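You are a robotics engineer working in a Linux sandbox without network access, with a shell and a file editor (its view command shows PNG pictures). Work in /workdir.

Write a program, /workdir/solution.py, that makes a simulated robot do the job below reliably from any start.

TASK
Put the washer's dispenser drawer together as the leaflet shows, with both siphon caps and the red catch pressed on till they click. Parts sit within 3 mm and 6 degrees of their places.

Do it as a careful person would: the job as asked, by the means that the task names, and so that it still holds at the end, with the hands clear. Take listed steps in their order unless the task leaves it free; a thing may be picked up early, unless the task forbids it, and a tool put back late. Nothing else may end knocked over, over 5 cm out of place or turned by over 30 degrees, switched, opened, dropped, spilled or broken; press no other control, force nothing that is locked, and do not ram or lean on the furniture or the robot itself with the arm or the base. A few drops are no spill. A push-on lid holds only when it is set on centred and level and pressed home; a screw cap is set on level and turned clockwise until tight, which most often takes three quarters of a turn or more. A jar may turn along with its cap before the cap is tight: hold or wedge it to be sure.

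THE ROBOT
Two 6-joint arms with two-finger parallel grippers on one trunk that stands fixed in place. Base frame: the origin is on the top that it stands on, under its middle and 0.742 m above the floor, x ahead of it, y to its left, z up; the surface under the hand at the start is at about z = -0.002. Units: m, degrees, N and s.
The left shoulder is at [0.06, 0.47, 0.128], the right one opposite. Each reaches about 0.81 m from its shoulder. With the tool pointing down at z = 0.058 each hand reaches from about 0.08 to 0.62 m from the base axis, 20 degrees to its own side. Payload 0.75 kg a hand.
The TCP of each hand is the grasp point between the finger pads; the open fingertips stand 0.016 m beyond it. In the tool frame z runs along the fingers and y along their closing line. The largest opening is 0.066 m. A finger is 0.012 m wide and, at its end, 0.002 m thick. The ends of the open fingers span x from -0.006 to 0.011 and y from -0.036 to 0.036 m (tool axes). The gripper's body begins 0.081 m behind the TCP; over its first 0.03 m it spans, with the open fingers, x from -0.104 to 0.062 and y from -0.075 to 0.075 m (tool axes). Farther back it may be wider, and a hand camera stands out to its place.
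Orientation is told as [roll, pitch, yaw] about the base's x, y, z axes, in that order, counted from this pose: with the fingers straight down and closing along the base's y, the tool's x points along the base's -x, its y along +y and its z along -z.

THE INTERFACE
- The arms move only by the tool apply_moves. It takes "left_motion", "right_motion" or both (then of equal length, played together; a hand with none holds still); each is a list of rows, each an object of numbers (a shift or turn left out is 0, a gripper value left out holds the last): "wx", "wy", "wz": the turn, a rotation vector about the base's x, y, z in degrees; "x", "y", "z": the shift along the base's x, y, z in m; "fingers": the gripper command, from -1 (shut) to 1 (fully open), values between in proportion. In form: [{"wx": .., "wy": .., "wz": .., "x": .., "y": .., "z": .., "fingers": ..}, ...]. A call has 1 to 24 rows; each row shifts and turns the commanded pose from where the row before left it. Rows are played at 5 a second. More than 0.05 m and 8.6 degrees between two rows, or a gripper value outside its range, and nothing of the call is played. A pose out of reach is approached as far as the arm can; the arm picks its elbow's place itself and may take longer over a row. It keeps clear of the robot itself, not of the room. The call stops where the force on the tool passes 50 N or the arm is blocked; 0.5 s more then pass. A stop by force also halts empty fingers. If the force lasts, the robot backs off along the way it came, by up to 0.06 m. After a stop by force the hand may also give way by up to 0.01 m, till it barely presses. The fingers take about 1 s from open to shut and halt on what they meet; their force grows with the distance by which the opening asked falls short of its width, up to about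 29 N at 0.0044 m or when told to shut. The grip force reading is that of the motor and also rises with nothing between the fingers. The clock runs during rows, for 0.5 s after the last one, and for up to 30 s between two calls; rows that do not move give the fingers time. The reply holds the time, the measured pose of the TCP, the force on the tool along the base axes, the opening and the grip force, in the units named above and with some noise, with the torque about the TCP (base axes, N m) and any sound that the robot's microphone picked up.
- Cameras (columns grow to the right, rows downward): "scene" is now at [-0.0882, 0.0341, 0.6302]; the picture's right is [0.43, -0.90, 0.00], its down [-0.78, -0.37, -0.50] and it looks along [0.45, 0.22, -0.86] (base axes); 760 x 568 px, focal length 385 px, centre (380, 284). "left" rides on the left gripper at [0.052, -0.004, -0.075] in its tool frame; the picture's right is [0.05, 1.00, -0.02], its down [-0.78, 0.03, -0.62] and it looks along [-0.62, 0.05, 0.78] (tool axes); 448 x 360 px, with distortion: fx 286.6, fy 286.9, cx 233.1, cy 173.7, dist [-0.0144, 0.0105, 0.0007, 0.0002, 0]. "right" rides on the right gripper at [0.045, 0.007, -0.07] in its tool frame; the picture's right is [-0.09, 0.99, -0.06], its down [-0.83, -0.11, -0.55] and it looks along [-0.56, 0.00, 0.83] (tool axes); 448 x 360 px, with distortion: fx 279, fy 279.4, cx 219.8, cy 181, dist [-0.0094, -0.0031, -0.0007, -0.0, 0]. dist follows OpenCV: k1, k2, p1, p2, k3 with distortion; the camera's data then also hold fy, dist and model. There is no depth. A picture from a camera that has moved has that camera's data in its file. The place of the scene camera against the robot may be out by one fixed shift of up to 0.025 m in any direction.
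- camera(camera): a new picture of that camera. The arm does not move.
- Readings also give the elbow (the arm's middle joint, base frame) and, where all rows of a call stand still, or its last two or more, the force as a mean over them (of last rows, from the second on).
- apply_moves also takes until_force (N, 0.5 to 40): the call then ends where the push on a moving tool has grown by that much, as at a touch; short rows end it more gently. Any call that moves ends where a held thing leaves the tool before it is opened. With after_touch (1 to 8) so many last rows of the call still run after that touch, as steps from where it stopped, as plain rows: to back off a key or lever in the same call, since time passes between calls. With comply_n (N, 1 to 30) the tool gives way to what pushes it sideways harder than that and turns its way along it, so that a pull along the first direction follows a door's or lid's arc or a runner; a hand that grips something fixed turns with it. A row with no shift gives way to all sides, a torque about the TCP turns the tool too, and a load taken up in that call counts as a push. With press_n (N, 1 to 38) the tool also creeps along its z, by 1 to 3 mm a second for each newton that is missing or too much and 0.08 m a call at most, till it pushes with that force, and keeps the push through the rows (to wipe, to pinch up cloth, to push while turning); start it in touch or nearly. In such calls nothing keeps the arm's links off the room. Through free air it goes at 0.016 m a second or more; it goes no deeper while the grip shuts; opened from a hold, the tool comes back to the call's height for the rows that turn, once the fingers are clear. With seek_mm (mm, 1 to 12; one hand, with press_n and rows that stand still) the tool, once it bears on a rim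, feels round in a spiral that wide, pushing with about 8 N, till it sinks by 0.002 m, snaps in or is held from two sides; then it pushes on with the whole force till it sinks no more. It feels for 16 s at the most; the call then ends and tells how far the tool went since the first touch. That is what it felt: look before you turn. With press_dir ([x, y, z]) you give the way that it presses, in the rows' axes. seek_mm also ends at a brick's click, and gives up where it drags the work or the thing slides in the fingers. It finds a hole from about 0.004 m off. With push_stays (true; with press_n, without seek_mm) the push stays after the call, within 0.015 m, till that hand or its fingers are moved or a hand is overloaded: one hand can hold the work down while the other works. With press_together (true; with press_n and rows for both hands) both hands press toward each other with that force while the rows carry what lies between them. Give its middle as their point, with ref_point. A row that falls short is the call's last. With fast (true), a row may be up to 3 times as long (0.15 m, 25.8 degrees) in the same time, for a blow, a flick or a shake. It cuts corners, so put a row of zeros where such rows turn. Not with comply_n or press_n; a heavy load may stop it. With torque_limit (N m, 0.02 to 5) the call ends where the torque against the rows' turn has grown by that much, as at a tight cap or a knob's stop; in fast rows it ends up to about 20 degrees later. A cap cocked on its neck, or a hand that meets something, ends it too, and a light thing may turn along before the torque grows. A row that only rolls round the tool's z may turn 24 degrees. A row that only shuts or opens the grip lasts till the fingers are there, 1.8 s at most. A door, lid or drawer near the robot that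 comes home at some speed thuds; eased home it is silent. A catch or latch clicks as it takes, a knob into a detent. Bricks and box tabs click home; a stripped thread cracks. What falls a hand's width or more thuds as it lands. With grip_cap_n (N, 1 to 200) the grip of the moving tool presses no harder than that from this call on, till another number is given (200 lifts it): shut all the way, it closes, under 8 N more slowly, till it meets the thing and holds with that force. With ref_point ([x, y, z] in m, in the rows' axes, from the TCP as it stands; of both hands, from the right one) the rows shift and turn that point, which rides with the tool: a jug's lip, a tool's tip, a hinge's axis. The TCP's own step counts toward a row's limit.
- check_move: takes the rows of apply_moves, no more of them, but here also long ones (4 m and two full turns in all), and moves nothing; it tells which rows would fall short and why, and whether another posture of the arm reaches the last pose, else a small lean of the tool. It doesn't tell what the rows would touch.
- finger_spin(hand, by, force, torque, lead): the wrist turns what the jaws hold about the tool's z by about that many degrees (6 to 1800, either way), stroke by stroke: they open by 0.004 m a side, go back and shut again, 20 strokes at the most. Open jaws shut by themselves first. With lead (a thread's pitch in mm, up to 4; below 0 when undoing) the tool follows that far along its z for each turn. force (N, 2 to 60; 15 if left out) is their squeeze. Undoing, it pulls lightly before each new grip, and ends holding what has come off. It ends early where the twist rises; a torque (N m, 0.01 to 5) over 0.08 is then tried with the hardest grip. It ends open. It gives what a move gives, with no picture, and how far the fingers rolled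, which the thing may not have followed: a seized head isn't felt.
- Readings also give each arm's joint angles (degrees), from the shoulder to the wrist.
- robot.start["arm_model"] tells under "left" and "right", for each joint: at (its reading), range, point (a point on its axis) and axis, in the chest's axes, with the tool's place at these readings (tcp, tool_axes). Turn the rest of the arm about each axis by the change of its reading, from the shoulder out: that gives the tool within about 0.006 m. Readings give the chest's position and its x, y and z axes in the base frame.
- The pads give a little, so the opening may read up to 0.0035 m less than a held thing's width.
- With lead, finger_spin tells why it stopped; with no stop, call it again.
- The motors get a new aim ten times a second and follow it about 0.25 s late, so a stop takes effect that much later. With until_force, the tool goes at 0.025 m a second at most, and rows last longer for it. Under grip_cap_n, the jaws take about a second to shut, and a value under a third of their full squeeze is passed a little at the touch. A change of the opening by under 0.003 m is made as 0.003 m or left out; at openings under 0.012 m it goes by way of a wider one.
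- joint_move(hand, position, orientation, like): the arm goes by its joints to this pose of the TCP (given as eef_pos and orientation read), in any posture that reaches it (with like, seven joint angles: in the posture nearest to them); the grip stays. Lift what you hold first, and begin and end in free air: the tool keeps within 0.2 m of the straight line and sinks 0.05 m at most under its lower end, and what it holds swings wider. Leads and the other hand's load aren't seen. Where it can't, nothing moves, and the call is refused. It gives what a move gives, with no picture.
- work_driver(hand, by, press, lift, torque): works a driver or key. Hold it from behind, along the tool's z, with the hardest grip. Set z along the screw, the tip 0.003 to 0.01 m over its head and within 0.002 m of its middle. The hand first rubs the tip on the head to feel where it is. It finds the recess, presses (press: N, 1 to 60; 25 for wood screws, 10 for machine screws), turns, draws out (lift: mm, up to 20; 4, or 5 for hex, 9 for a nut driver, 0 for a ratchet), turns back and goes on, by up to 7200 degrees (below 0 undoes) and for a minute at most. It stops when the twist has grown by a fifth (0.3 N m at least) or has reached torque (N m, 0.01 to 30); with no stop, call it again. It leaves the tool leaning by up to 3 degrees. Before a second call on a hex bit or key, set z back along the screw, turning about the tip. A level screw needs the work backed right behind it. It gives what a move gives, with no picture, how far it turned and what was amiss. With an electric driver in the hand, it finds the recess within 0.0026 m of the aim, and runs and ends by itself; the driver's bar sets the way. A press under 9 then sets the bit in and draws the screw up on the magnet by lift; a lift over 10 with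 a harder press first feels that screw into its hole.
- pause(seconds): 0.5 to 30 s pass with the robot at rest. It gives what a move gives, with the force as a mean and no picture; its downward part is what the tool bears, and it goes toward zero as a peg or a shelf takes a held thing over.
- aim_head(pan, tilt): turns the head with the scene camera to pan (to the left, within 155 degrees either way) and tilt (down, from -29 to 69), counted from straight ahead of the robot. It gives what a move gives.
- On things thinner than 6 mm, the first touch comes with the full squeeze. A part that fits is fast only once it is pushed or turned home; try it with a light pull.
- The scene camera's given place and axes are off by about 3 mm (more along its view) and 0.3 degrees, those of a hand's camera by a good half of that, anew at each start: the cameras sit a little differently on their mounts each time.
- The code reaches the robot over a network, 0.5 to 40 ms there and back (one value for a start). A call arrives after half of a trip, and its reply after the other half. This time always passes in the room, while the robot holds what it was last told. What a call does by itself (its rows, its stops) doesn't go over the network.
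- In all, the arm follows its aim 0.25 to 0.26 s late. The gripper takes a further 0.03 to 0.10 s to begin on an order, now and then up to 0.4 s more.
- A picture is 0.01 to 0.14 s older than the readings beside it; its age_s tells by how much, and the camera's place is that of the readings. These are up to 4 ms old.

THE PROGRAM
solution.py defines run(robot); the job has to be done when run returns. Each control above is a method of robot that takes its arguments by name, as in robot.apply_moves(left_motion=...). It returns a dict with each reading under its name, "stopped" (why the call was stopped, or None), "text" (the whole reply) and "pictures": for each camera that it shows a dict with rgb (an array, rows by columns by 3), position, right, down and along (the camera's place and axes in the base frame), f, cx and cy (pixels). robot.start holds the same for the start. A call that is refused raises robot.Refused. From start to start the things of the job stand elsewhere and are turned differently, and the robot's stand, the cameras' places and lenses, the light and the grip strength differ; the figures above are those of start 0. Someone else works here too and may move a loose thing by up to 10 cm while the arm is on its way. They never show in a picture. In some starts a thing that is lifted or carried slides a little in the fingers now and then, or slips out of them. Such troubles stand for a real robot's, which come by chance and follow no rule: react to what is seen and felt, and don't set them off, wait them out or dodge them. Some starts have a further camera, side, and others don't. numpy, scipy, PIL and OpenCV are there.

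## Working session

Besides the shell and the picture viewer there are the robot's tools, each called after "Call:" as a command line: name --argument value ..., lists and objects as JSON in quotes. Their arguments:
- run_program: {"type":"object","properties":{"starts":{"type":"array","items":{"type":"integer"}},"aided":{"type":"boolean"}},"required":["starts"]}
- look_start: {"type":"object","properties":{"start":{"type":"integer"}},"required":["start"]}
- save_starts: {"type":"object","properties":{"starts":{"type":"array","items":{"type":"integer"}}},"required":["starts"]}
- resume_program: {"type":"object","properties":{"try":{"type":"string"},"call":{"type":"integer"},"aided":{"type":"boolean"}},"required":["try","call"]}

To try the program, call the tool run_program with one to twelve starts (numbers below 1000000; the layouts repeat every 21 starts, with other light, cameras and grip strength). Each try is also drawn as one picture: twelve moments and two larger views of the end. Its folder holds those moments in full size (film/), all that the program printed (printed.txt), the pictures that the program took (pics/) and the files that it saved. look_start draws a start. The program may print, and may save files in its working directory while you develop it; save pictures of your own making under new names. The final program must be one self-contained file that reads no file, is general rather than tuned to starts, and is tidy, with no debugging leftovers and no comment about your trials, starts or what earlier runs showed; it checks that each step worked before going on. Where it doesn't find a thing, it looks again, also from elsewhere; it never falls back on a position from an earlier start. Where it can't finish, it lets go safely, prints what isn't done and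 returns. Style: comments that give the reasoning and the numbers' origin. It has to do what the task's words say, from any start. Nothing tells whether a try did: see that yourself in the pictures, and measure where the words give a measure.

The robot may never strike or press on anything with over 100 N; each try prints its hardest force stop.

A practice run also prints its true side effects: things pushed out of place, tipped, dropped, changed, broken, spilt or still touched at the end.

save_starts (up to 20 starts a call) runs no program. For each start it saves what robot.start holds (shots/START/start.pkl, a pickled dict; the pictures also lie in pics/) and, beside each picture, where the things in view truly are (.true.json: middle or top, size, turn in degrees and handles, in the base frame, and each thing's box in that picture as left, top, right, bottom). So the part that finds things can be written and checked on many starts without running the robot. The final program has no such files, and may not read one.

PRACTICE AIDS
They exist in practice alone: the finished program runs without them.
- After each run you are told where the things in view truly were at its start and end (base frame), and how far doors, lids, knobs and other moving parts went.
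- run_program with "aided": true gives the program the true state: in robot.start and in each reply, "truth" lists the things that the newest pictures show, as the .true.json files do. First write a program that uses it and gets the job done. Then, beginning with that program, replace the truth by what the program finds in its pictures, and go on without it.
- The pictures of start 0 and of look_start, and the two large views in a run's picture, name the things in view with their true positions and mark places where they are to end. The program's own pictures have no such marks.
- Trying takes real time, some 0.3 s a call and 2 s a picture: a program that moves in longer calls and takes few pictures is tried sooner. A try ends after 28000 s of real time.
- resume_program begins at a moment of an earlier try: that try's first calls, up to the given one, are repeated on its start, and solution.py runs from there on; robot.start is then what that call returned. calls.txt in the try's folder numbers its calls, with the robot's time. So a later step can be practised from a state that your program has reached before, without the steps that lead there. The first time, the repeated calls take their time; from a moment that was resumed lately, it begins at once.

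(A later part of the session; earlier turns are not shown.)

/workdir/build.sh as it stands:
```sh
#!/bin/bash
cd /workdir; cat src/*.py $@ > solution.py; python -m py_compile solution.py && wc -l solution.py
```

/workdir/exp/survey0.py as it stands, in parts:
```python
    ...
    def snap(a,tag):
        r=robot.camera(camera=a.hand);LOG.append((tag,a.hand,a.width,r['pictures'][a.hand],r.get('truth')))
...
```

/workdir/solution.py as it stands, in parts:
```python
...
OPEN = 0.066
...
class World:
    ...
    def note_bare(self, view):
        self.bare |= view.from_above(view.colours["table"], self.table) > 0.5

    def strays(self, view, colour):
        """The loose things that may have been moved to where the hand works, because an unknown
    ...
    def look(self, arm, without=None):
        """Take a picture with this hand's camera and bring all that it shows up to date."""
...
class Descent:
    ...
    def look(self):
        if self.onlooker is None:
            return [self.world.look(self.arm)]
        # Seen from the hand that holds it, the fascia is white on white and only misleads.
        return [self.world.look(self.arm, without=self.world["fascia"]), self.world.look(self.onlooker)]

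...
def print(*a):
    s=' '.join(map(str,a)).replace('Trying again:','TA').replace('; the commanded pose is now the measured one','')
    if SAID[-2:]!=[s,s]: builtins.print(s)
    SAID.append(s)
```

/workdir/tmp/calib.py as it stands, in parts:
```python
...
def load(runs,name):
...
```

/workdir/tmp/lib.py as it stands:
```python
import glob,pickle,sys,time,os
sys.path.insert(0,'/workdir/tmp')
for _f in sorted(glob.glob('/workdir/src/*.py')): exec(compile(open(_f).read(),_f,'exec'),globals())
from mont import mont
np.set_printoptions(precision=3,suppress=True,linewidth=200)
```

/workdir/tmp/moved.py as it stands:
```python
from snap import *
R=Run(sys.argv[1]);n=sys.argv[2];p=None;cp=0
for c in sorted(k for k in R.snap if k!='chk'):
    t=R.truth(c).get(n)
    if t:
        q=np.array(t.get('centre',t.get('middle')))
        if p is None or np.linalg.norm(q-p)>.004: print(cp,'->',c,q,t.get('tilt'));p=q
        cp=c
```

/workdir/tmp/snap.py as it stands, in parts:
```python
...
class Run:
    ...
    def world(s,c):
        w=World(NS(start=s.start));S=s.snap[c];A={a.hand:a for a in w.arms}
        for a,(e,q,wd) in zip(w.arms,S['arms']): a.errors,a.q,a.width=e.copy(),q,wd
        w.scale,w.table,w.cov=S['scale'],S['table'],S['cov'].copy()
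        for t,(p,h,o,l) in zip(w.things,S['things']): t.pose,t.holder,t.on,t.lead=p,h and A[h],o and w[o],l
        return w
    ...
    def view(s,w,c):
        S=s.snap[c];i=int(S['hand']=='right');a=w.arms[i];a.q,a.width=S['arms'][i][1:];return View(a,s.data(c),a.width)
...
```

Call:
run_program --starts '[439,436,423]' --aided true

```text
start 439: the program ran to its end; ended at 1108 s after 901 calls; force stops 0; side effects: none; picture: runs/050_start439/film.png
truly, at the start (base frame, m): dispenser drawer middle [0.202, -0.062, 0.021], turned 173.0 degrees; softener insert middle [0.198, 0.267, 0.016], turned -45.0 degrees; bleach insert middle [0.139, 0.158, 0.016], turned 139.0 degrees; liquid gate middle [0.369, -0.036, 0.024], turned -98.0 degrees; fascia panel middle [0.485, -0.02, 0.027], turned 70.0 degrees; softener siphon cap middle [0.39, 0.33, 0.004], turned -96.0 degrees; bleach siphon cap middle [0.308, 0.202, 0.004], turned 134.0 degrees; release catch middle [0.206, 0.078, 0.002], turned 174.0 degrees; slotted block middle [0.369, -0.036, 0.003], turned -99.0 degrees; dispenser drawer leaflet middle [0.66, -0.056, 0.13], turned -99.0 degrees
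truly, at the end (base frame, m): dispenser drawer middle [0.201, -0.069, 0.021], turned 174.0 degrees; softener insert middle [0.173, -0.027, 0.02], turned -6.0 degrees; bleach insert middle [0.166, -0.096, 0.02], turned -96.0 degrees; liquid gate middle [0.227, -0.095, 0.023], turned -6.0 degrees; fascia panel middle [0.212, 0.027, 0.03], turned 174.0 degrees; softener siphon cap middle [0.173, -0.027, 0.031], turned 23.0 degrees; bleach siphon cap middle [0.166, -0.096, 0.031], turned 54.0 degrees; release catch middle [0.161, -0.139, 0.033], turned -7.0 degrees
TA stopped in row 1 (left hand): the held thing left the tool
TA stopped in row 12 (left hand): the held thing left the tool
TA the softener insert hasn't been found yet
TA stopped in row 4 (right hand): the held thing left the tool
TA stopped in row 7 (left hand): the held thing left the tool
snaps 3 thuds 0
VERDICT ok

start 436: the program ran to its end; ended at 783 s after 644 calls; force stops 0; side effects: none; picture: runs/050_start436/film.png
truly, at the start (base frame, m): dispenser drawer middle [0.181, 0.09, 0.02], turned 175.0 degrees; softener insert middle [0.313, -0.103, 0.015], turned 4.0 degrees; bleach insert middle [0.27, 0.329, 0.015], turned 40.0 degrees; liquid gate middle [0.368, 0.031, 0.024], turned -115.0 degrees; fascia panel middle [0.146, -0.169, 0.026], turned 33.0 degrees; softener siphon cap middle [0.066, 0.313, 0.003], turned -31.0 degrees; bleach siphon cap middle [0.297, 0.239, 0.003], turned -91.0 degrees; release catch middle [0.308, -0.293, 0.001], turned 91.0 degrees
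truly, at the end (base frame, m): dispenser drawer middle [0.186, 0.076, 0.02], turned 175.0 degrees; softener insert middle [0.156, 0.12, 0.019], turned 175.0 degrees; bleach insert middle [0.151, 0.049, 0.019], turned 85.0 degrees; fascia panel middle [0.195, 0.176, 0.029], turned 175.0 degrees; softener siphon cap middle [0.156, 0.12, 0.031], turned 101.0 degrees; bleach siphon cap middle [0.151, 0.049, 0.031], turned -20.0 degrees; release catch middle [0.147, 0.004, 0.033], turned 175.0 degrees; descaler sachets box middle [0.618, 0.658, 0.053], turned -46.0 degrees
snaps 3 thuds 0
VERDICT ok

start 423: the program ran to its end; ended at 741 s after 610 calls; force stops 0; side effects: none; picture: runs/050_start423/film.png
truly, at the start (base frame, m): dispenser drawer middle [0.077, 0.145, 0.017], turned -99.0 degrees; softener insert middle [0.322, 0.264, 0.012], turned -91.0 degrees; bleach insert middle [0.183, 0.345, 0.012], turned 169.0 degrees; liquid gate middle [0.203, -0.02, 0.021], turned 95.0 degrees; fascia panel middle [0.231, -0.209, 0.024], turned -87.0 degrees; softener siphon cap middle [0.009, 0.298, 0.0], turned 166.0 degrees; bleach siphon cap middle [0.302, 0.07, 0.0], turned -38.0 degrees; release catch middle [0.437, -0.056, -0.001], turned 42.0 degrees; dispenser drawer leaflet middle [0.504, 0.297, 0.124], turned -100.0 degrees
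truly, at the end (base frame, m): dispenser drawer middle [0.074, 0.141, 0.017], turned -100.0 degrees; softener insert middle [0.028, 0.115, 0.016], turned 80.0 degrees; bleach insert middle [0.097, 0.103, 0.016], turned 170.0 degrees; liquid gate middle [0.101, 0.164, 0.019], turned -100.0 degrees; fascia panel middle [-0.021, 0.156, 0.026], turned -100.0 degrees; softener siphon cap middle [0.028, 0.115, 0.028], turned -9.0 degrees; bleach siphon cap middle [0.097, 0.103, 0.028], turned -55.0 degrees; release catch middle [0.14, 0.096, 0.03], turned -99.0 degrees; dispenser drawer leaflet middle [0.504, 0.297, 0.124], turned -100.0 degrees; descaler sachets box middle [0.562, 0.762, 0.076], turned -60.0 degrees
snaps 3 thuds 0
VERDICT ok
```

```bash
cd /workdir && grep -E "STEP|INSPECT|PICK|LOWER|TROUBLE|lose|found" runs/050_start439/log.txt | grep -v "None" | cut -c1-130 | sed -n '10,90p'; cd tmp; for n in "bleach insert" "softener insert"; do echo $n; python moved.py 50_439 "$n" | head -24; done
```

```text
[34 46s] STEP gate 
[34 46s] INSPECT drawer 2.9
[36 60s] INSPECT gate 0.0
[38 64s] PICK gate right lean -12 at (370.0 -37.0 23.4) lead 0.0 s 0.969 table -6.5 expect w 27.1
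[50 80s] LOWER gate to (227.5 -88.3 -2.6) mouth 31.0
[90 128s] STEP gate (-0.8 -1.1 -0.3)(0.6 0.7 179.4)
[90 128s] STEP catch 
[90 128s] INSPECT catch 0.0
[101 159s] PICK catch left lean 90 at (208.0 78.5 2.3) lead 2.2 s 0.968 table -6.6 expect w 27.1
[114 178s] LOWER catch to (194.8 90.7 2.1) mouth 0.0
[123 190s] STEP catch 
[123 190s] PICK catch left lean 35 at (204.7 95.2 3.0) lead 2.2 s 0.969 table -6.7 expect w 27.1
[137 210s] LOWER catch to (162.4 -127.1 23.2) mouth 10.7
[163 245s] STEP catch (-0.8 2.3 1.9)(3.4 -6.3 179.4)
[184 267s] STEP catch (-0.6 0.7 1.5)(2.2 -1.0 179.6)
[184 267s] STEP bleach insert 
[184 267s] INSPECT bleach insert 3.6
[187 272s] PICK bleach insert left lean 24 at (141.0 158.1 15.6) lead 3.6 s 0.969 table -6.7 expect w 50.8
[199 289s] LOWER bleach insert to (168.4 -87.2 -2.7) mouth 31.0
[232 330s] STEP bleach insert (-0.3 1.3 0.7)(0.1 0.4 -179.8)
[232 330s] STEP softener insert 
[232 330s] INSPECT softener insert 4.5
[236 337s] PICK softener insert left lean 12 at (201.1 267.1 15.6) lead 4.5 s 0.969 table -6.6 expect w 50.8
[249 357s] LOWER softener insert to (175.6 -19.9 -2.8) mouth 50.4
[250 358s] TROUBLE stopped in row 1 (left hand): the held thing left the tool; the commanded pose is now the measured one
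[250 358s] STEP softener insert 
[250 358s]   lose softener insert
[253 363s] found softener insert (195.8 272.3 15.7) up 1.00 lead 2.4 n 1
[253 363s] INSPECT softener insert 2.4
[255 365s] PICK softener insert left lean 12 at (195.7 272.2 15.7) lead 4.9 s 0.970 table -6.6 expect w 50.8
[267 379s] LOWER softener insert to (175.7 -19.9 -2.9) mouth 50.4
[269 388s] TROUBLE stopped in row 12 (left hand): the held thing left the tool; the commanded pose is now the measured one
[269 388s] STEP softener insert 
[269 388s]   lose softener insert
[312 466s] TROUBLE the softener insert hasn't been found yet
[312 466s] STEP softener insert 
[315 475s] found softener insert (182.3 -34.1 48.2) up 0.02 lead 0.0 n 0
[315 475s] INSPECT softener insert 0.0
[320 513s] PICK softener insert right lean 35 at (182.2 -34.8 47.9) lead 1.7 s 0.970 table -6.7 expect w 3.1
[333 537s] LOWER softener insert to (100.0 68.0 -6.7) mouth 0.0
[347 561s] STEP softener insert 
[347 561s] INSPECT softener insert 1.6
[351 567s] PICK softener insert right lean 0 at (101.6 72.0 17.4) lead 3.5 s 0.970 table -6.5 expect w 50.8
[364 585s] LOWER softener insert to (175.3 -19.5 -2.6) mouth 50.4
[395 620s] STEP softener insert (-0.4 -0.7 0.3)(-0.1 -0.1 -179.9)
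[395 620s] STEP bleach cap 
[395 620s] INSPECT bleach cap 4.0
[399 630s] PICK bleach cap left lean -50 at (310.9 201.9 4.1) lead 4.0 s 0.970 table -6.4 expect w 22.3
[411 645s] LOWER bleach cap to (167.5 -88.7 5.7) mouth 27.2
[450 692s] STEP bleach cap (0.2 -1.6 0.8)(-0.6 -2.2 -117.9)
[473 730s] STEP bleach cap (0.1 -0.1 1.9)(-0.1 -0.4 -117.6)
[473 730s] STEP softener cap 
[473 730s] INSPECT softener cap 4.0
[478 743s] PICK softener cap left lean 40 at (393.7 329.5 4.1) lead 4.0 s 0.969 table -6.4 expect w 22.3
[491 763s] LOWER softener cap to (176.4 -20.7 4.9) mouth 27.1
[534 816s] STEP softener cap (0.7 -1.7 1.8)(-1.2 -0.3 30.9)
[556 850s] STEP softener cap (-0.3 -0.4 2.6)(1.1 1.2 31.2)
[556 850s] STEP fascia 
[556 850s] INSPECT fascia 3.0
[559 856s] PICK fascia right lean 24 at (486.8 -21.1 27.1) lead 3.0 s 0.969 table -6.3 expect w 13.5
[572 876s] LOWER fascia to (129.9 91.7 -6.3) mouth 0.0
[576 886s] TROUBLE stopped in row 4 (right hand): the held thing left the tool; the commanded pose is now the measured one
[576 886s] STEP fascia 
[576 886s]   lose fascia
[579 890s] found fascia (129.7 91.8 27.3) up 1.00 lead 1.1 n 1
[579 890s] INSPECT fascia 1.1
[584 904s] PICK fascia left lean -12 at (129.8 91.8 27.4) lead 1.1 s 0.969 table -6.2 expect w 13.5
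[596 925s] TROUBLE stopped in row 7 (left hand): the held thing left the tool; the commanded pose is now the measured one
[596 925s] STEP fascia 
[596 925s]   lose fascia
[599 929s] found fascia (151.6 142.1 5.2) up -0.09 lead 1.0 n 1
[599 929s] INSPECT fascia 1.0
[601 933s] PICK fascia left lean 0 at (151.3 141.8 5.3) lead 1.3 s 0.969 table -6.1 expect w 5.3
[613 957s] LOWER fascia to (118.7 140.0 8.8) mouth 0.0
[625 980s] STEP fascia 
[625 980s] PICK fascia left lean 45 at (153.0 140.1 4.0) lead 1.3 s 0.969 table -6.0 expect w 12.9
[644 1016s] LOWER fascia to (155.6 140.3 -6.0) mouth 0.0
[655 1029s] STEP fascia 
[655 1029s] PICK fascia left lean 0 at (155.2 138.9 28.2) lead 2.1 s 0.969 table -6.0 expect w 13.5
[669 1048s] LOWER fascia to (215.7 30.9 -4.4) mouth 46.5
[710 1098s] STEP fascia (0.9 2.8 2.4)(1.3 -0.3 1.1)
bleach insert
0 -> 3 [0.139 0.158 0.016] 0
192 -> 199 [0.138 0.158 0.05 ] 0
199 -> 203 [ 0.167 -0.087  0.074] 0
203 -> 205 [ 0.166 -0.086  0.057] 0
205 -> 217 [ 0.167 -0.087  0.046] 0
217 -> 232 [ 0.167 -0.09   0.02 ] 0
678 -> 691 [ 0.166 -0.095  0.02 ] 0
softener insert
0 -> 3 [0.198 0.267 0.016] 0
242 -> 249 [0.191 0.276 0.02 ] 2
249 -> 253 [0.193 0.272 0.016] 0
260 -> 267 [0.192 0.272 0.05 ] 0
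267 -> 272 [ 0.181 -0.035  0.048] 90
326 -> 333 [ 0.181 -0.035  0.083] 90
333 -> 338 [0.099 0.067 0.04 ] 0
338 -> 347 [0.1   0.071 0.016] 0
357 -> 364 [0.1   0.07  0.049] 0
364 -> 366 [ 0.175 -0.02   0.094] 0
366 -> 368 [ 0.175 -0.02   0.081] 0
368 -> 375 [ 0.174 -0.019  0.064] 0
375 -> 395 [ 0.175 -0.018  0.02 ] 0
513 -> 533 [ 0.174 -0.023  0.02 ] 0
692 -> 709 [ 0.173 -0.027  0.02 ] 0
```

```bash
cd /workdir/tmp && cat > stray3.py <<'E'
from snap import *
import json
R=Run('50_439');cs=sorted(k for k in R.snap if k!='chk');sv=[c for c in cs if all(t[0] is None for t in R.snap[c]['things'])]
c0=min(c for c in cs if c>90)
for n in(148,152,158,164,172,174):
    w=R.world(c0);w.bare[:]=False
    for c in sv: w.note_bare(R.view(w,c))
    bare=w.bare;w=R.world(c0);w.bare=bare
    f='../runs/045_start439/pics/%03d_left'%n;d=json.load(open(f+'.json'));d['rgb']=cv2.imread(f+'.png')[:,:,::-1].copy()
    w.picture=lambda a:d;w.arms[0].width=OPEN if n<170 else .043
    v=w.look(w.arms[0]);t=time.time();w.strays(v,'orange');print(n,[t.name for t in v.strays],[t.name for t in v.fits],'%.0f ms'%((time.time()-t)*1e3))
E
python stray3.py; cd ..; ./build.sh; cp solution.py final_051.py; cp -r src src_051; diff final_037.py solution.py; python -m pyflakes solution.py 2>&1 | head
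```

```text
148 [] ['drawer', 'catch'] 14 ms
152 [] ['drawer', 'bleach insert', 'block', 'gate', 'catch'] 10 ms
158 [] ['drawer', 'catch'] 11 ms
164 ['bleach insert', 'bleach cap'] ['drawer', 'block', 'catch'] 10 ms
172 ['bleach insert', 'bleach cap'] ['drawer', 'gate', 'catch'] 10 ms
174 ['bleach insert', 'bleach cap'] ['drawer', 'gate', 'catch'] 10 ms
2457 solution.py
855c855
<         self.fits, self.missed = {}, set()
---
>         self.fits, self.missed, self.strays = {}, set(), []
1364a1365,1377
>     def strays(self, view, colour):
>         """The loose things that may have been moved to where the hand works, because an unknown
>         patch of their colour, as wide as a cap (18 mm), shows there on what was bare table."""
>         kind = [thing for thing in self.things if thing.model.colour == colour and thing not in view.fits]
>         loose = [thing for thing in kind if not (thing.on or thing.holder)]
>         if not loose or any(thing.pose is None for thing in loose):  # one of them is being sought anyway
>             return []
>         known = sum(view.covered(self.corners(thing)) for thing in self.things if thing.pose is not None)
>         paint = view.colours[colour] * (cv2.dilate(known, np.ones((15, 15))) == 0)
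>         near = np.linalg.norm(MAP_XY - view.arm.tool(view.q)[:2, 3], axis=2) < 0.15
>         patch = np.uint8(self.bare & near & (view.from_above(paint, self.table) > 0.7))
>         return loose if cv2.distanceTransform(patch, cv2.DIST_L2, 5).max() * CELL > 9 * MM else []
> 
1405a1419,1422
>         # A white patch would tell nothing, since glare on the table is white too.
>         view.strays = self.strays(view, "blue") + self.strays(view, "orange")
>         for thing in view.strays:
>             thing.doubted = True
2118c2135
<         for thing in world.things:
---
>         for thing in 2 * world.things:  # twice, as a look at one thing may cast doubt on another
2169,2170c2186,2188
<         """If these pictures take in the thing's place, one has to show it or what sits on it. After
<         three false alarms the views are taken to be at fault, and the closer inspections are trusted."""
---
>         """If these pictures take in the thing's place, one has to show it or what sits on it, and none
>         may show anything new beside it. After three false alarms the views are taken to be at fault,
>         and the closer inspections are trusted."""
2174a2193,2195
>         if any(view.strays for view in views) and self.alarms < 3:
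>             self.alarms += 1
>             raise Trouble("something has been moved close to the %s" % thing.name)
python3.13: No module named pyflakes
```

Call:
run_program --starts '[630,631,632,633,634,635,636,637,638,639,640]'

```text
start 630: the program ran to its end; ended at 758 s after 639 calls; force stops 0; side effects: none; picture: runs/051_start630/film.png
truly, at the start (base frame, m): dispenser drawer middle [0.152, 0.225, 0.026], turned 25.0 degrees; softener insert middle [0.35, 0.165, 0.021], turned -172.0 degrees; bleach insert middle [0.355, 0.329, 0.021], turned 147.0 degrees; liquid gate middle [0.249, -0.031, 0.031], turned 117.0 degrees; fascia panel middle [0.299, -0.131, 0.033], turned -179.0 degrees; softener siphon cap middle [0.297, 0.489, 0.009], turned -176.0 degrees; bleach siphon cap middle [0.208, 0.5, 0.009], turned 54.0 degrees; release catch middle [0.158, -0.06, 0.007], turned -137.0 degrees; slotted block middle [0.249, -0.031, 0.008], turned -63.0 degrees; dispenser drawer leaflet middle [0.542, 0.132, 0.125], turned -95.0 degrees
truly, at the end (base frame, m): dispenser drawer middle [0.153, 0.224, 0.026], turned 24.0 degrees; softener insert middle [0.202, 0.2, 0.025], turned 24.0 degrees; bleach insert middle [0.171, 0.266, 0.025], turned -156.0 degrees; liquid gate middle [0.116, 0.233, 0.028], turned -156.0 degrees; fascia panel middle [0.194, 0.132, 0.036], turned 24.0 degrees; softener siphon cap middle [0.202, 0.2, 0.038], turned 23.0 degrees; bleach siphon cap middle [0.171, 0.266, 0.038], turned -127.0 degrees; release catch middle [0.152, 0.307, 0.04], turned -156.0 degrees; descaler sachets box middle [0.55, 0.7, 0.06], turned 160.0 degrees

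start 631: the program ran to its end; ended at 732 s after 650 calls; force stops 0; side effects: none; picture: runs/051_start631/film.png
truly, at the start (base frame, m): dispenser drawer middle [0.267, 0.098, 0.021], turned 64.0 degrees; softener insert middle [0.438, 0.11, 0.017], turned -50.0 degrees; bleach insert middle [0.372, 0.321, 0.017], turned 44.0 degrees; liquid gate middle [0.22, -0.083, 0.025], turned 77.0 degrees; fascia panel middle [0.212, -0.337, 0.027], turned 89.0 degrees; softener siphon cap middle [0.235, 0.269, 0.005], turned 105.0 degrees; bleach siphon cap middle [0.42, 0.218, 0.005], turned 77.0 degrees; release catch middle [0.357, -0.051, 0.004], turned 117.0 degrees; slotted block middle [0.22, -0.083, 0.005], turned -103.0 degrees; dispenser drawer leaflet middle [0.625, -0.009, 0.122], turned -83.0 degrees
truly, at the end (base frame, m): dispenser drawer middle [0.267, 0.099, 0.021], turned 65.0 degrees; softener insert middle [0.315, 0.111, 0.02], turned -115.0 degrees; bleach insert middle [0.255, 0.139, 0.02], turned -25.0 degrees; liquid gate middle [0.236, 0.085, 0.023], turned -115.0 degrees; fascia panel middle [0.351, 0.06, 0.03], turned 64.0 degrees; softener siphon cap middle [0.315, 0.111, 0.031], turned 64.0 degrees; bleach siphon cap middle [0.255, 0.139, 0.031], turned 67.0 degrees; release catch middle [0.217, 0.158, 0.033], turned 65.0 degrees; descaler sachets box middle [0.607, 0.558, 0.079], turned -118.0 degrees; slotted block middle [0.22, -0.083, 0.005], turned -103.0 degrees

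start 632: the program ran to its end; ended at 696 s after 589 calls; force stops 0; side effects: none; picture: runs/051_start632/film.png
truly, at the start (base frame, m): dispenser drawer middle [0.139, 0.144, 0.021], turned 164.0 degrees; softener insert middle [0.322, -0.007, 0.016], turned -166.0 degrees; bleach insert middle [0.188, 0.323, 0.016], turned 106.0 degrees; liquid gate middle [0.328, 0.369, 0.025], turned 29.0 degrees; fascia panel middle [0.208, -0.021, 0.028], turned -122.0 degrees; softener siphon cap middle [0.309, 0.204, 0.004], turned -117.0 degrees; bleach siphon cap middle [0.3, 0.119, 0.004], turned -23.0 degrees; release catch middle [0.333, 0.428, 0.002], turned 174.0 degrees; slotted block middle [0.329, 0.35, 0.003], turned -154.0 degrees; dispenser drawer leaflet middle [0.56, 0.205, 0.122], turned -85.0 degrees; descaler sachets box middle [0.504, 0.656, 0.077], turned -113.0 degrees
truly, at the end (base frame, m): dispenser drawer middle [0.138, 0.141, 0.021], turned 163.0 degrees; softener insert middle [0.117, 0.19, 0.02], turned 163.0 degrees; bleach insert middle [0.096, 0.121, 0.02], turned -107.0 degrees; liquid gate middle [0.159, 0.109, 0.023], turned 163.0 degrees; fascia panel middle [0.166, 0.237, 0.031], turned 163.0 degrees; softener siphon cap middle [0.117, 0.19, 0.033], turned 159.0 degrees; bleach siphon cap middle [0.096, 0.121, 0.033], turned 142.0 degrees; release catch middle [0.084, 0.078, 0.035], turned -16.0 degrees; slotted block middle [0.329, 0.35, 0.003], turned -153.0 degrees; descaler sachets box middle [0.504, 0.656, 0.077], turned -113.0 degrees; dispenser drawer leaflet middle [0.56, 0.205, 0.122], turned -85.0 degrees
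Trying again: the bleach cap isn't where it was

start 633: the program ran to its end; ended at 683 s after 570 calls; force stops 0; side effects: none; picture: runs/051_start633/film.png
truly, at the start (base frame, m): dispenser drawer middle [0.077, 0.145, 0.017], turned -99.0 degrees; softener insert middle [0.322, 0.264, 0.012], turned -91.0 degrees; bleach insert middle [0.183, 0.345, 0.012], turned 169.0 degrees; liquid gate middle [0.203, -0.02, 0.021], turned 95.0 degrees; fascia panel middle [0.231, -0.209, 0.024], turned -87.0 degrees; softener siphon cap middle [0.009, 0.298, 0.0], turned 166.0 degrees; bleach siphon cap middle [0.302, 0.07, 0.0], turned -38.0 degrees; release catch middle [0.437, -0.056, -0.001], turned 42.0 degrees; dispenser drawer leaflet middle [0.504, 0.297, 0.124], turned -100.0 degrees
truly, at the end (base frame, m): dispenser drawer middle [0.078, 0.143, 0.017], turned -99.0 degrees; softener insert middle [0.034, 0.116, 0.016], turned 81.0 degrees; bleach insert middle [0.102, 0.106, 0.016], turned 171.0 degrees; liquid gate middle [0.105, 0.167, 0.019], turned -99.0 degrees; fascia panel middle [-0.017, 0.158, 0.027], turned -99.0 degrees; softener siphon cap middle [0.034, 0.116, 0.028], turned -8.0 degrees; bleach siphon cap middle [0.102, 0.106, 0.028], turned -54.0 degrees; release catch middle [0.145, 0.1, 0.03], turned -99.0 degrees; dispenser drawer leaflet middle [0.504, 0.297, 0.124], turned -100.0 degrees; descaler sachets box middle [0.562, 0.762, 0.076], turned -60.0 degrees

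start 634: the program ran to its end; ended at 626 s after 559 calls; force stops 0; side effects: none; picture: runs/051_start634/film.png
truly, at the start (base frame, m): dispenser drawer middle [0.405, 0.186, 0.018], turned -84.0 degrees; softener insert middle [0.247, 0.269, 0.013], turned -105.0 degrees; bleach insert middle [0.219, 0.059, 0.013], turned 81.0 degrees; liquid gate middle [0.388, 0.033, 0.022], turned 89.0 degrees; fascia panel middle [0.172, -0.089, 0.024], turned 25.0 degrees; softener siphon cap middle [0.265, 0.143, 0.001], turned -62.0 degrees; bleach siphon cap middle [0.156, 0.282, 0.001], turned 69.0 degrees; release catch middle [0.04, 0.192, 0.0], turned 72.0 degrees; slotted block middle [0.388, 0.033, 0.0], turned -91.0 degrees; dispenser drawer leaflet middle [0.63, 0.188, 0.123], turned -83.0 degrees; descaler sachets box middle [0.539, 0.696, 0.025], turned -46.0 degrees
truly, at the end (base frame, m): dispenser drawer middle [0.407, 0.186, 0.018], turned -85.0 degrees; softener insert middle [0.371, 0.148, 0.017], turned 95.0 degrees; bleach insert middle [0.44, 0.154, 0.017], turned 95.0 degrees; liquid gate middle [0.428, 0.215, 0.02], turned 95.0 degrees; fascia panel middle [0.31, 0.177, 0.027], turned -85.0 degrees; softener siphon cap middle [0.371, 0.148, 0.029], turned 76.0 degrees; bleach siphon cap middle [0.44, 0.154, 0.029], turned 95.0 degrees; release catch middle [0.484, 0.159, 0.031], turned 96.0 degrees; descaler sachets box middle [0.539, 0.696, 0.025], turned -46.0 degrees

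start 635: the program ran to its end; ended at 808 s after 677 calls; force stops 0; side effects: none; picture: runs/051_start635/film.png
truly, at the start (base frame, m): dispenser drawer middle [0.434, 0.186, 0.028], turned 174.0 degrees; softener insert middle [0.297, -0.082, 0.023], turned 175.0 degrees; bleach insert middle [0.279, 0.455, 0.023], turned 116.0 degrees; liquid gate middle [0.229, 0.203, 0.032], turned -85.0 degrees; fascia panel middle [0.152, -0.233, 0.035], turned -117.0 degrees; softener siphon cap middle [0.243, 0.037, 0.009], turned 74.0 degrees; bleach siphon cap middle [0.362, 0.375, 0.009], turned 160.0 degrees; release catch middle [0.422, -0.059, 0.008], turned 10.0 degrees; slotted block middle [0.229, 0.203, 0.009], turned 95.0 degrees; descaler sachets box middle [0.717, 0.534, 0.075], turned -127.0 degrees
truly, at the end (base frame, m): dispenser drawer middle [0.442, 0.185, 0.028], turned 174.0 degrees; softener insert middle [0.411, 0.234, 0.027], turned -6.0 degrees; bleach insert middle [0.403, 0.158, 0.027], turned -96.0 degrees; liquid gate middle [0.469, 0.157, 0.03], turned -6.0 degrees; fascia panel middle [0.454, 0.291, 0.038], turned 174.0 degrees; softener siphon cap middle [0.411, 0.234, 0.04], turned -171.0 degrees; bleach siphon cap middle [0.403, 0.158, 0.04], turned -172.0 degrees; release catch middle [0.397, 0.11, 0.042], turned 174.0 degrees; slotted block middle [0.229, 0.203, 0.009], turned 95.0 degrees
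Trying again: stopped in row 7 (right hand): the held thing left the tool; the commanded pose is now the measured one

start 636: the program ran to its end; ended at 673 s after 570 calls; force stops 0; side effects: none; picture: runs/051_start636/film.png
truly, at the start (base frame, m): dispenser drawer middle [0.272, 0.07, 0.023], turned -131.0 degrees; softener insert middle [0.382, 0.267, 0.018], turned 141.0 degrees; bleach insert middle [0.351, -0.108, 0.018], turned -100.0 degrees; liquid gate middle [0.45, 0.134, 0.027], turned 133.0 degrees; fascia panel middle [0.201, -0.125, 0.029], turned -167.0 degrees; softener siphon cap middle [0.246, 0.26, 0.007], turned 41.0 degrees; bleach siphon cap middle [0.203, 0.339, 0.007], turned -142.0 degrees; release catch middle [0.392, -0.311, 0.005], turned -148.0 degrees; slotted block middle [0.45, 0.134, 0.006], turned -47.0 degrees; dispenser drawer leaflet middle [0.64, 0.075, 0.128], turned -92.0 degrees; descaler sachets box middle [0.639, 0.54, 0.061], turned 149.0 degrees
truly, at the end (base frame, m): dispenser drawer middle [0.275, 0.072, 0.023], turned -132.0 degrees; softener insert middle [0.225, 0.073, 0.022], turned -132.0 degrees; bleach insert middle [0.275, 0.029, 0.022], turned 49.0 degrees; liquid gate middle [0.309, 0.077, 0.025], turned -132.0 degrees; fascia panel middle [0.205, 0.134, 0.032], turned -132.0 degrees; softener siphon cap middle [0.225, 0.073, 0.033], turned -132.0 degrees; bleach siphon cap middle [0.275, 0.029, 0.033], turned 34.0 degrees; release catch middle [0.306, 0.001, 0.035], turned -132.0 degrees; descaler sachets box middle [0.639, 0.54, 0.061], turned 149.0 degrees; slotted block middle [0.45, 0.134, 0.006], turned -47.0 degrees

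start 637: the program ran to its end; ended at 726 s after 605 calls; force stops 0; side effects: none; picture: runs/051_start637/film.png
truly, at the start (base frame, m): dispenser drawer middle [0.189, 0.167, 0.019], turned -100.0 degrees; softener insert middle [0.258, -0.004, 0.014], turned -61.0 degrees; bleach insert middle [0.245, 0.363, 0.014], turned 3.0 degrees; liquid gate middle [0.374, -0.067, 0.023], turned 82.0 degrees; fascia panel middle [0.388, 0.08, 0.026], turned -9.0 degrees; softener siphon cap middle [0.451, 0.368, 0.001], turned -3.0 degrees; bleach siphon cap middle [0.42, 0.24, 0.001], turned 124.0 degrees; release catch middle [0.116, 0.053, -0.001], turned 20.0 degrees
truly, at the end (base frame, m): dispenser drawer middle [0.192, 0.164, 0.019], turned -99.0 degrees; softener insert middle [0.145, 0.137, 0.018], turned 81.0 degrees; bleach insert middle [0.218, 0.123, 0.018], turned 171.0 degrees; liquid gate middle [0.221, 0.188, 0.021], turned 80.0 degrees; fascia panel middle [0.09, 0.181, 0.029], turned -99.0 degrees; softener siphon cap middle [0.145, 0.137, 0.03], turned -24.0 degrees; bleach siphon cap middle [0.218, 0.123, 0.03], turned 5.0 degrees; descaler sachets box middle [0.611, 0.653, 0.073], turned -105.0 degrees; slotted block middle [0.375, -0.067, 0.0], turned -98.0 degrees

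start 638: the program ran to its end; ended at 813 s after 682 calls; force stops 0; side effects: none; picture: runs/051_start638/film.png
truly, at the start (base frame, m): dispenser drawer middle [0.447, 0.187, 0.028], turned 47.0 degrees; softener insert middle [0.26, 0.245, 0.023], turned -63.0 degrees; bleach insert middle [0.234, 0.541, 0.023], turned -10.0 degrees; liquid gate middle [0.401, -0.057, 0.032], turned -119.0 degrees; fascia panel middle [0.148, -0.122, 0.034], turned -173.0 degrees; softener siphon cap middle [0.349, 0.51, 0.01], turned -23.0 degrees; bleach siphon cap middle [0.27, 0.117, 0.01], turned 62.0 degrees; release catch middle [0.289, -0.097, 0.008], turned 29.0 degrees
truly, at the end (base frame, m): dispenser drawer middle [0.428, 0.218, 0.028], turned 27.0 degrees; softener insert middle [0.479, 0.195, 0.027], turned 27.0 degrees; bleach insert middle [0.445, 0.26, 0.027], turned 117.0 degrees; liquid gate middle [0.391, 0.225, 0.03], turned -153.0 degrees; fascia panel middle [0.475, 0.127, 0.037], turned 28.0 degrees; softener siphon cap middle [0.479, 0.195, 0.039], turned -169.0 degrees; bleach siphon cap middle [0.445, 0.26, 0.039], turned -153.0 degrees; release catch middle [0.423, 0.302, 0.041], turned -153.0 degrees
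Trying again: stopped in row 7 (left hand): the held thing left the tool; the commanded pose is now the measured one

start 639: the program ran to its end; ended at 685 s after 601 calls; force stops 0; side effects: none; picture: runs/051_start639/film.png
truly, at the start (base frame, m): dispenser drawer middle [0.193, 0.163, 0.02], turned -29.0 degrees; softener insert middle [0.267, 0.457, 0.015], turned -49.0 degrees; bleach insert middle [0.414, 0.322, 0.015], turned 130.0 degrees; liquid gate middle [0.397, 0.002, 0.023], turned 86.0 degrees; fascia panel middle [0.253, -0.058, 0.026], turned 125.0 degrees; softener siphon cap middle [0.15, 0.334, 0.003], turned 82.0 degrees; bleach siphon cap middle [0.404, 0.16, 0.003], turned 159.0 degrees; release catch middle [0.392, 0.234, 0.001], turned 49.0 degrees; dispenser drawer leaflet middle [0.602, 0.319, 0.124], turned -79.0 degrees; descaler sachets box middle [0.558, 0.776, 0.06], turned -78.0 degrees
truly, at the end (base frame, m): dispenser drawer middle [0.194, 0.166, 0.02], turned -30.0 degrees; softener insert middle [0.202, 0.114, 0.019], turned 150.0 degrees; bleach insert middle [0.238, 0.175, 0.019], turned 60.0 degrees; liquid gate middle [0.182, 0.199, 0.022], turned 150.0 degrees; fascia panel middle [0.146, 0.082, 0.029], turned -30.0 degrees; softener siphon cap middle [0.202, 0.114, 0.03], turned -15.0 degrees; bleach siphon cap middle [0.238, 0.175, 0.03], turned -14.0 degrees; release catch middle [0.26, 0.212, 0.032], turned -30.0 degrees; dispenser drawer leaflet middle [0.602, 0.319, 0.124], turned -79.0 degrees

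start 640: the program ran to its end; ended at 618 s after 538 calls; force stops 0; side effects: none; picture: runs/051_start640/film.png
truly, at the start (base frame, m): dispenser drawer middle [0.399, 0.005, 0.022], turned 75.0 degrees; softener insert middle [0.169, 0.146, 0.016], turned 106.0 degrees; bleach insert middle [0.333, 0.28, 0.016], turned -144.0 degrees; liquid gate middle [0.266, -0.134, 0.026], turned 46.0 degrees; fascia panel middle [0.121, -0.081, 0.028], turned 77.0 degrees; softener siphon cap middle [0.342, -0.307, 0.003], turned -112.0 degrees; bleach siphon cap middle [0.449, 0.402, 0.003], turned 97.0 degrees; release catch middle [0.223, 0.032, 0.002], turned 40.0 degrees; slotted block middle [0.266, -0.134, 0.003], turned -134.0 degrees; dispenser drawer leaflet middle [0.669, 0.068, 0.118], turned -88.0 degrees
truly, at the end (base frame, m): dispenser drawer middle [0.379, -0.024, 0.022], turned 56.0 degrees; softener insert middle [0.435, -0.018, 0.02], turned 56.0 degrees; bleach insert middle [0.373, 0.023, 0.02], turned 146.0 degrees; liquid gate middle [0.341, -0.035, 0.024], turned 56.0 degrees; fascia panel middle [0.466, -0.082, 0.031], turned 56.0 degrees; softener siphon cap middle [0.435, -0.018, 0.033], turned -125.0 degrees; bleach siphon cap middle [0.373, 0.023, 0.033], turned 56.0 degrees; release catch middle [0.333, 0.05, 0.035], turned 55.0 degrees; slotted block middle [0.266, -0.134, 0.003], turned -134.0 degrees; descaler sachets box middle [0.644, 0.495, 0.074], turned -121.0 degrees
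```

```bash
cd /workdir && cmp solution.py final_051.py && echo same; ls -d runs/05* | tr '\n' ' '
```

```text
same
runs/050_start423 runs/050_start436 runs/050_start439 runs/051_start630 runs/051_start631 runs/051_start632 runs/051_start633 runs/051_start634 runs/051_start635 runs/051_start636 runs/051_start637 runs/051_start638 runs/051_start639 runs/051_start640 
```

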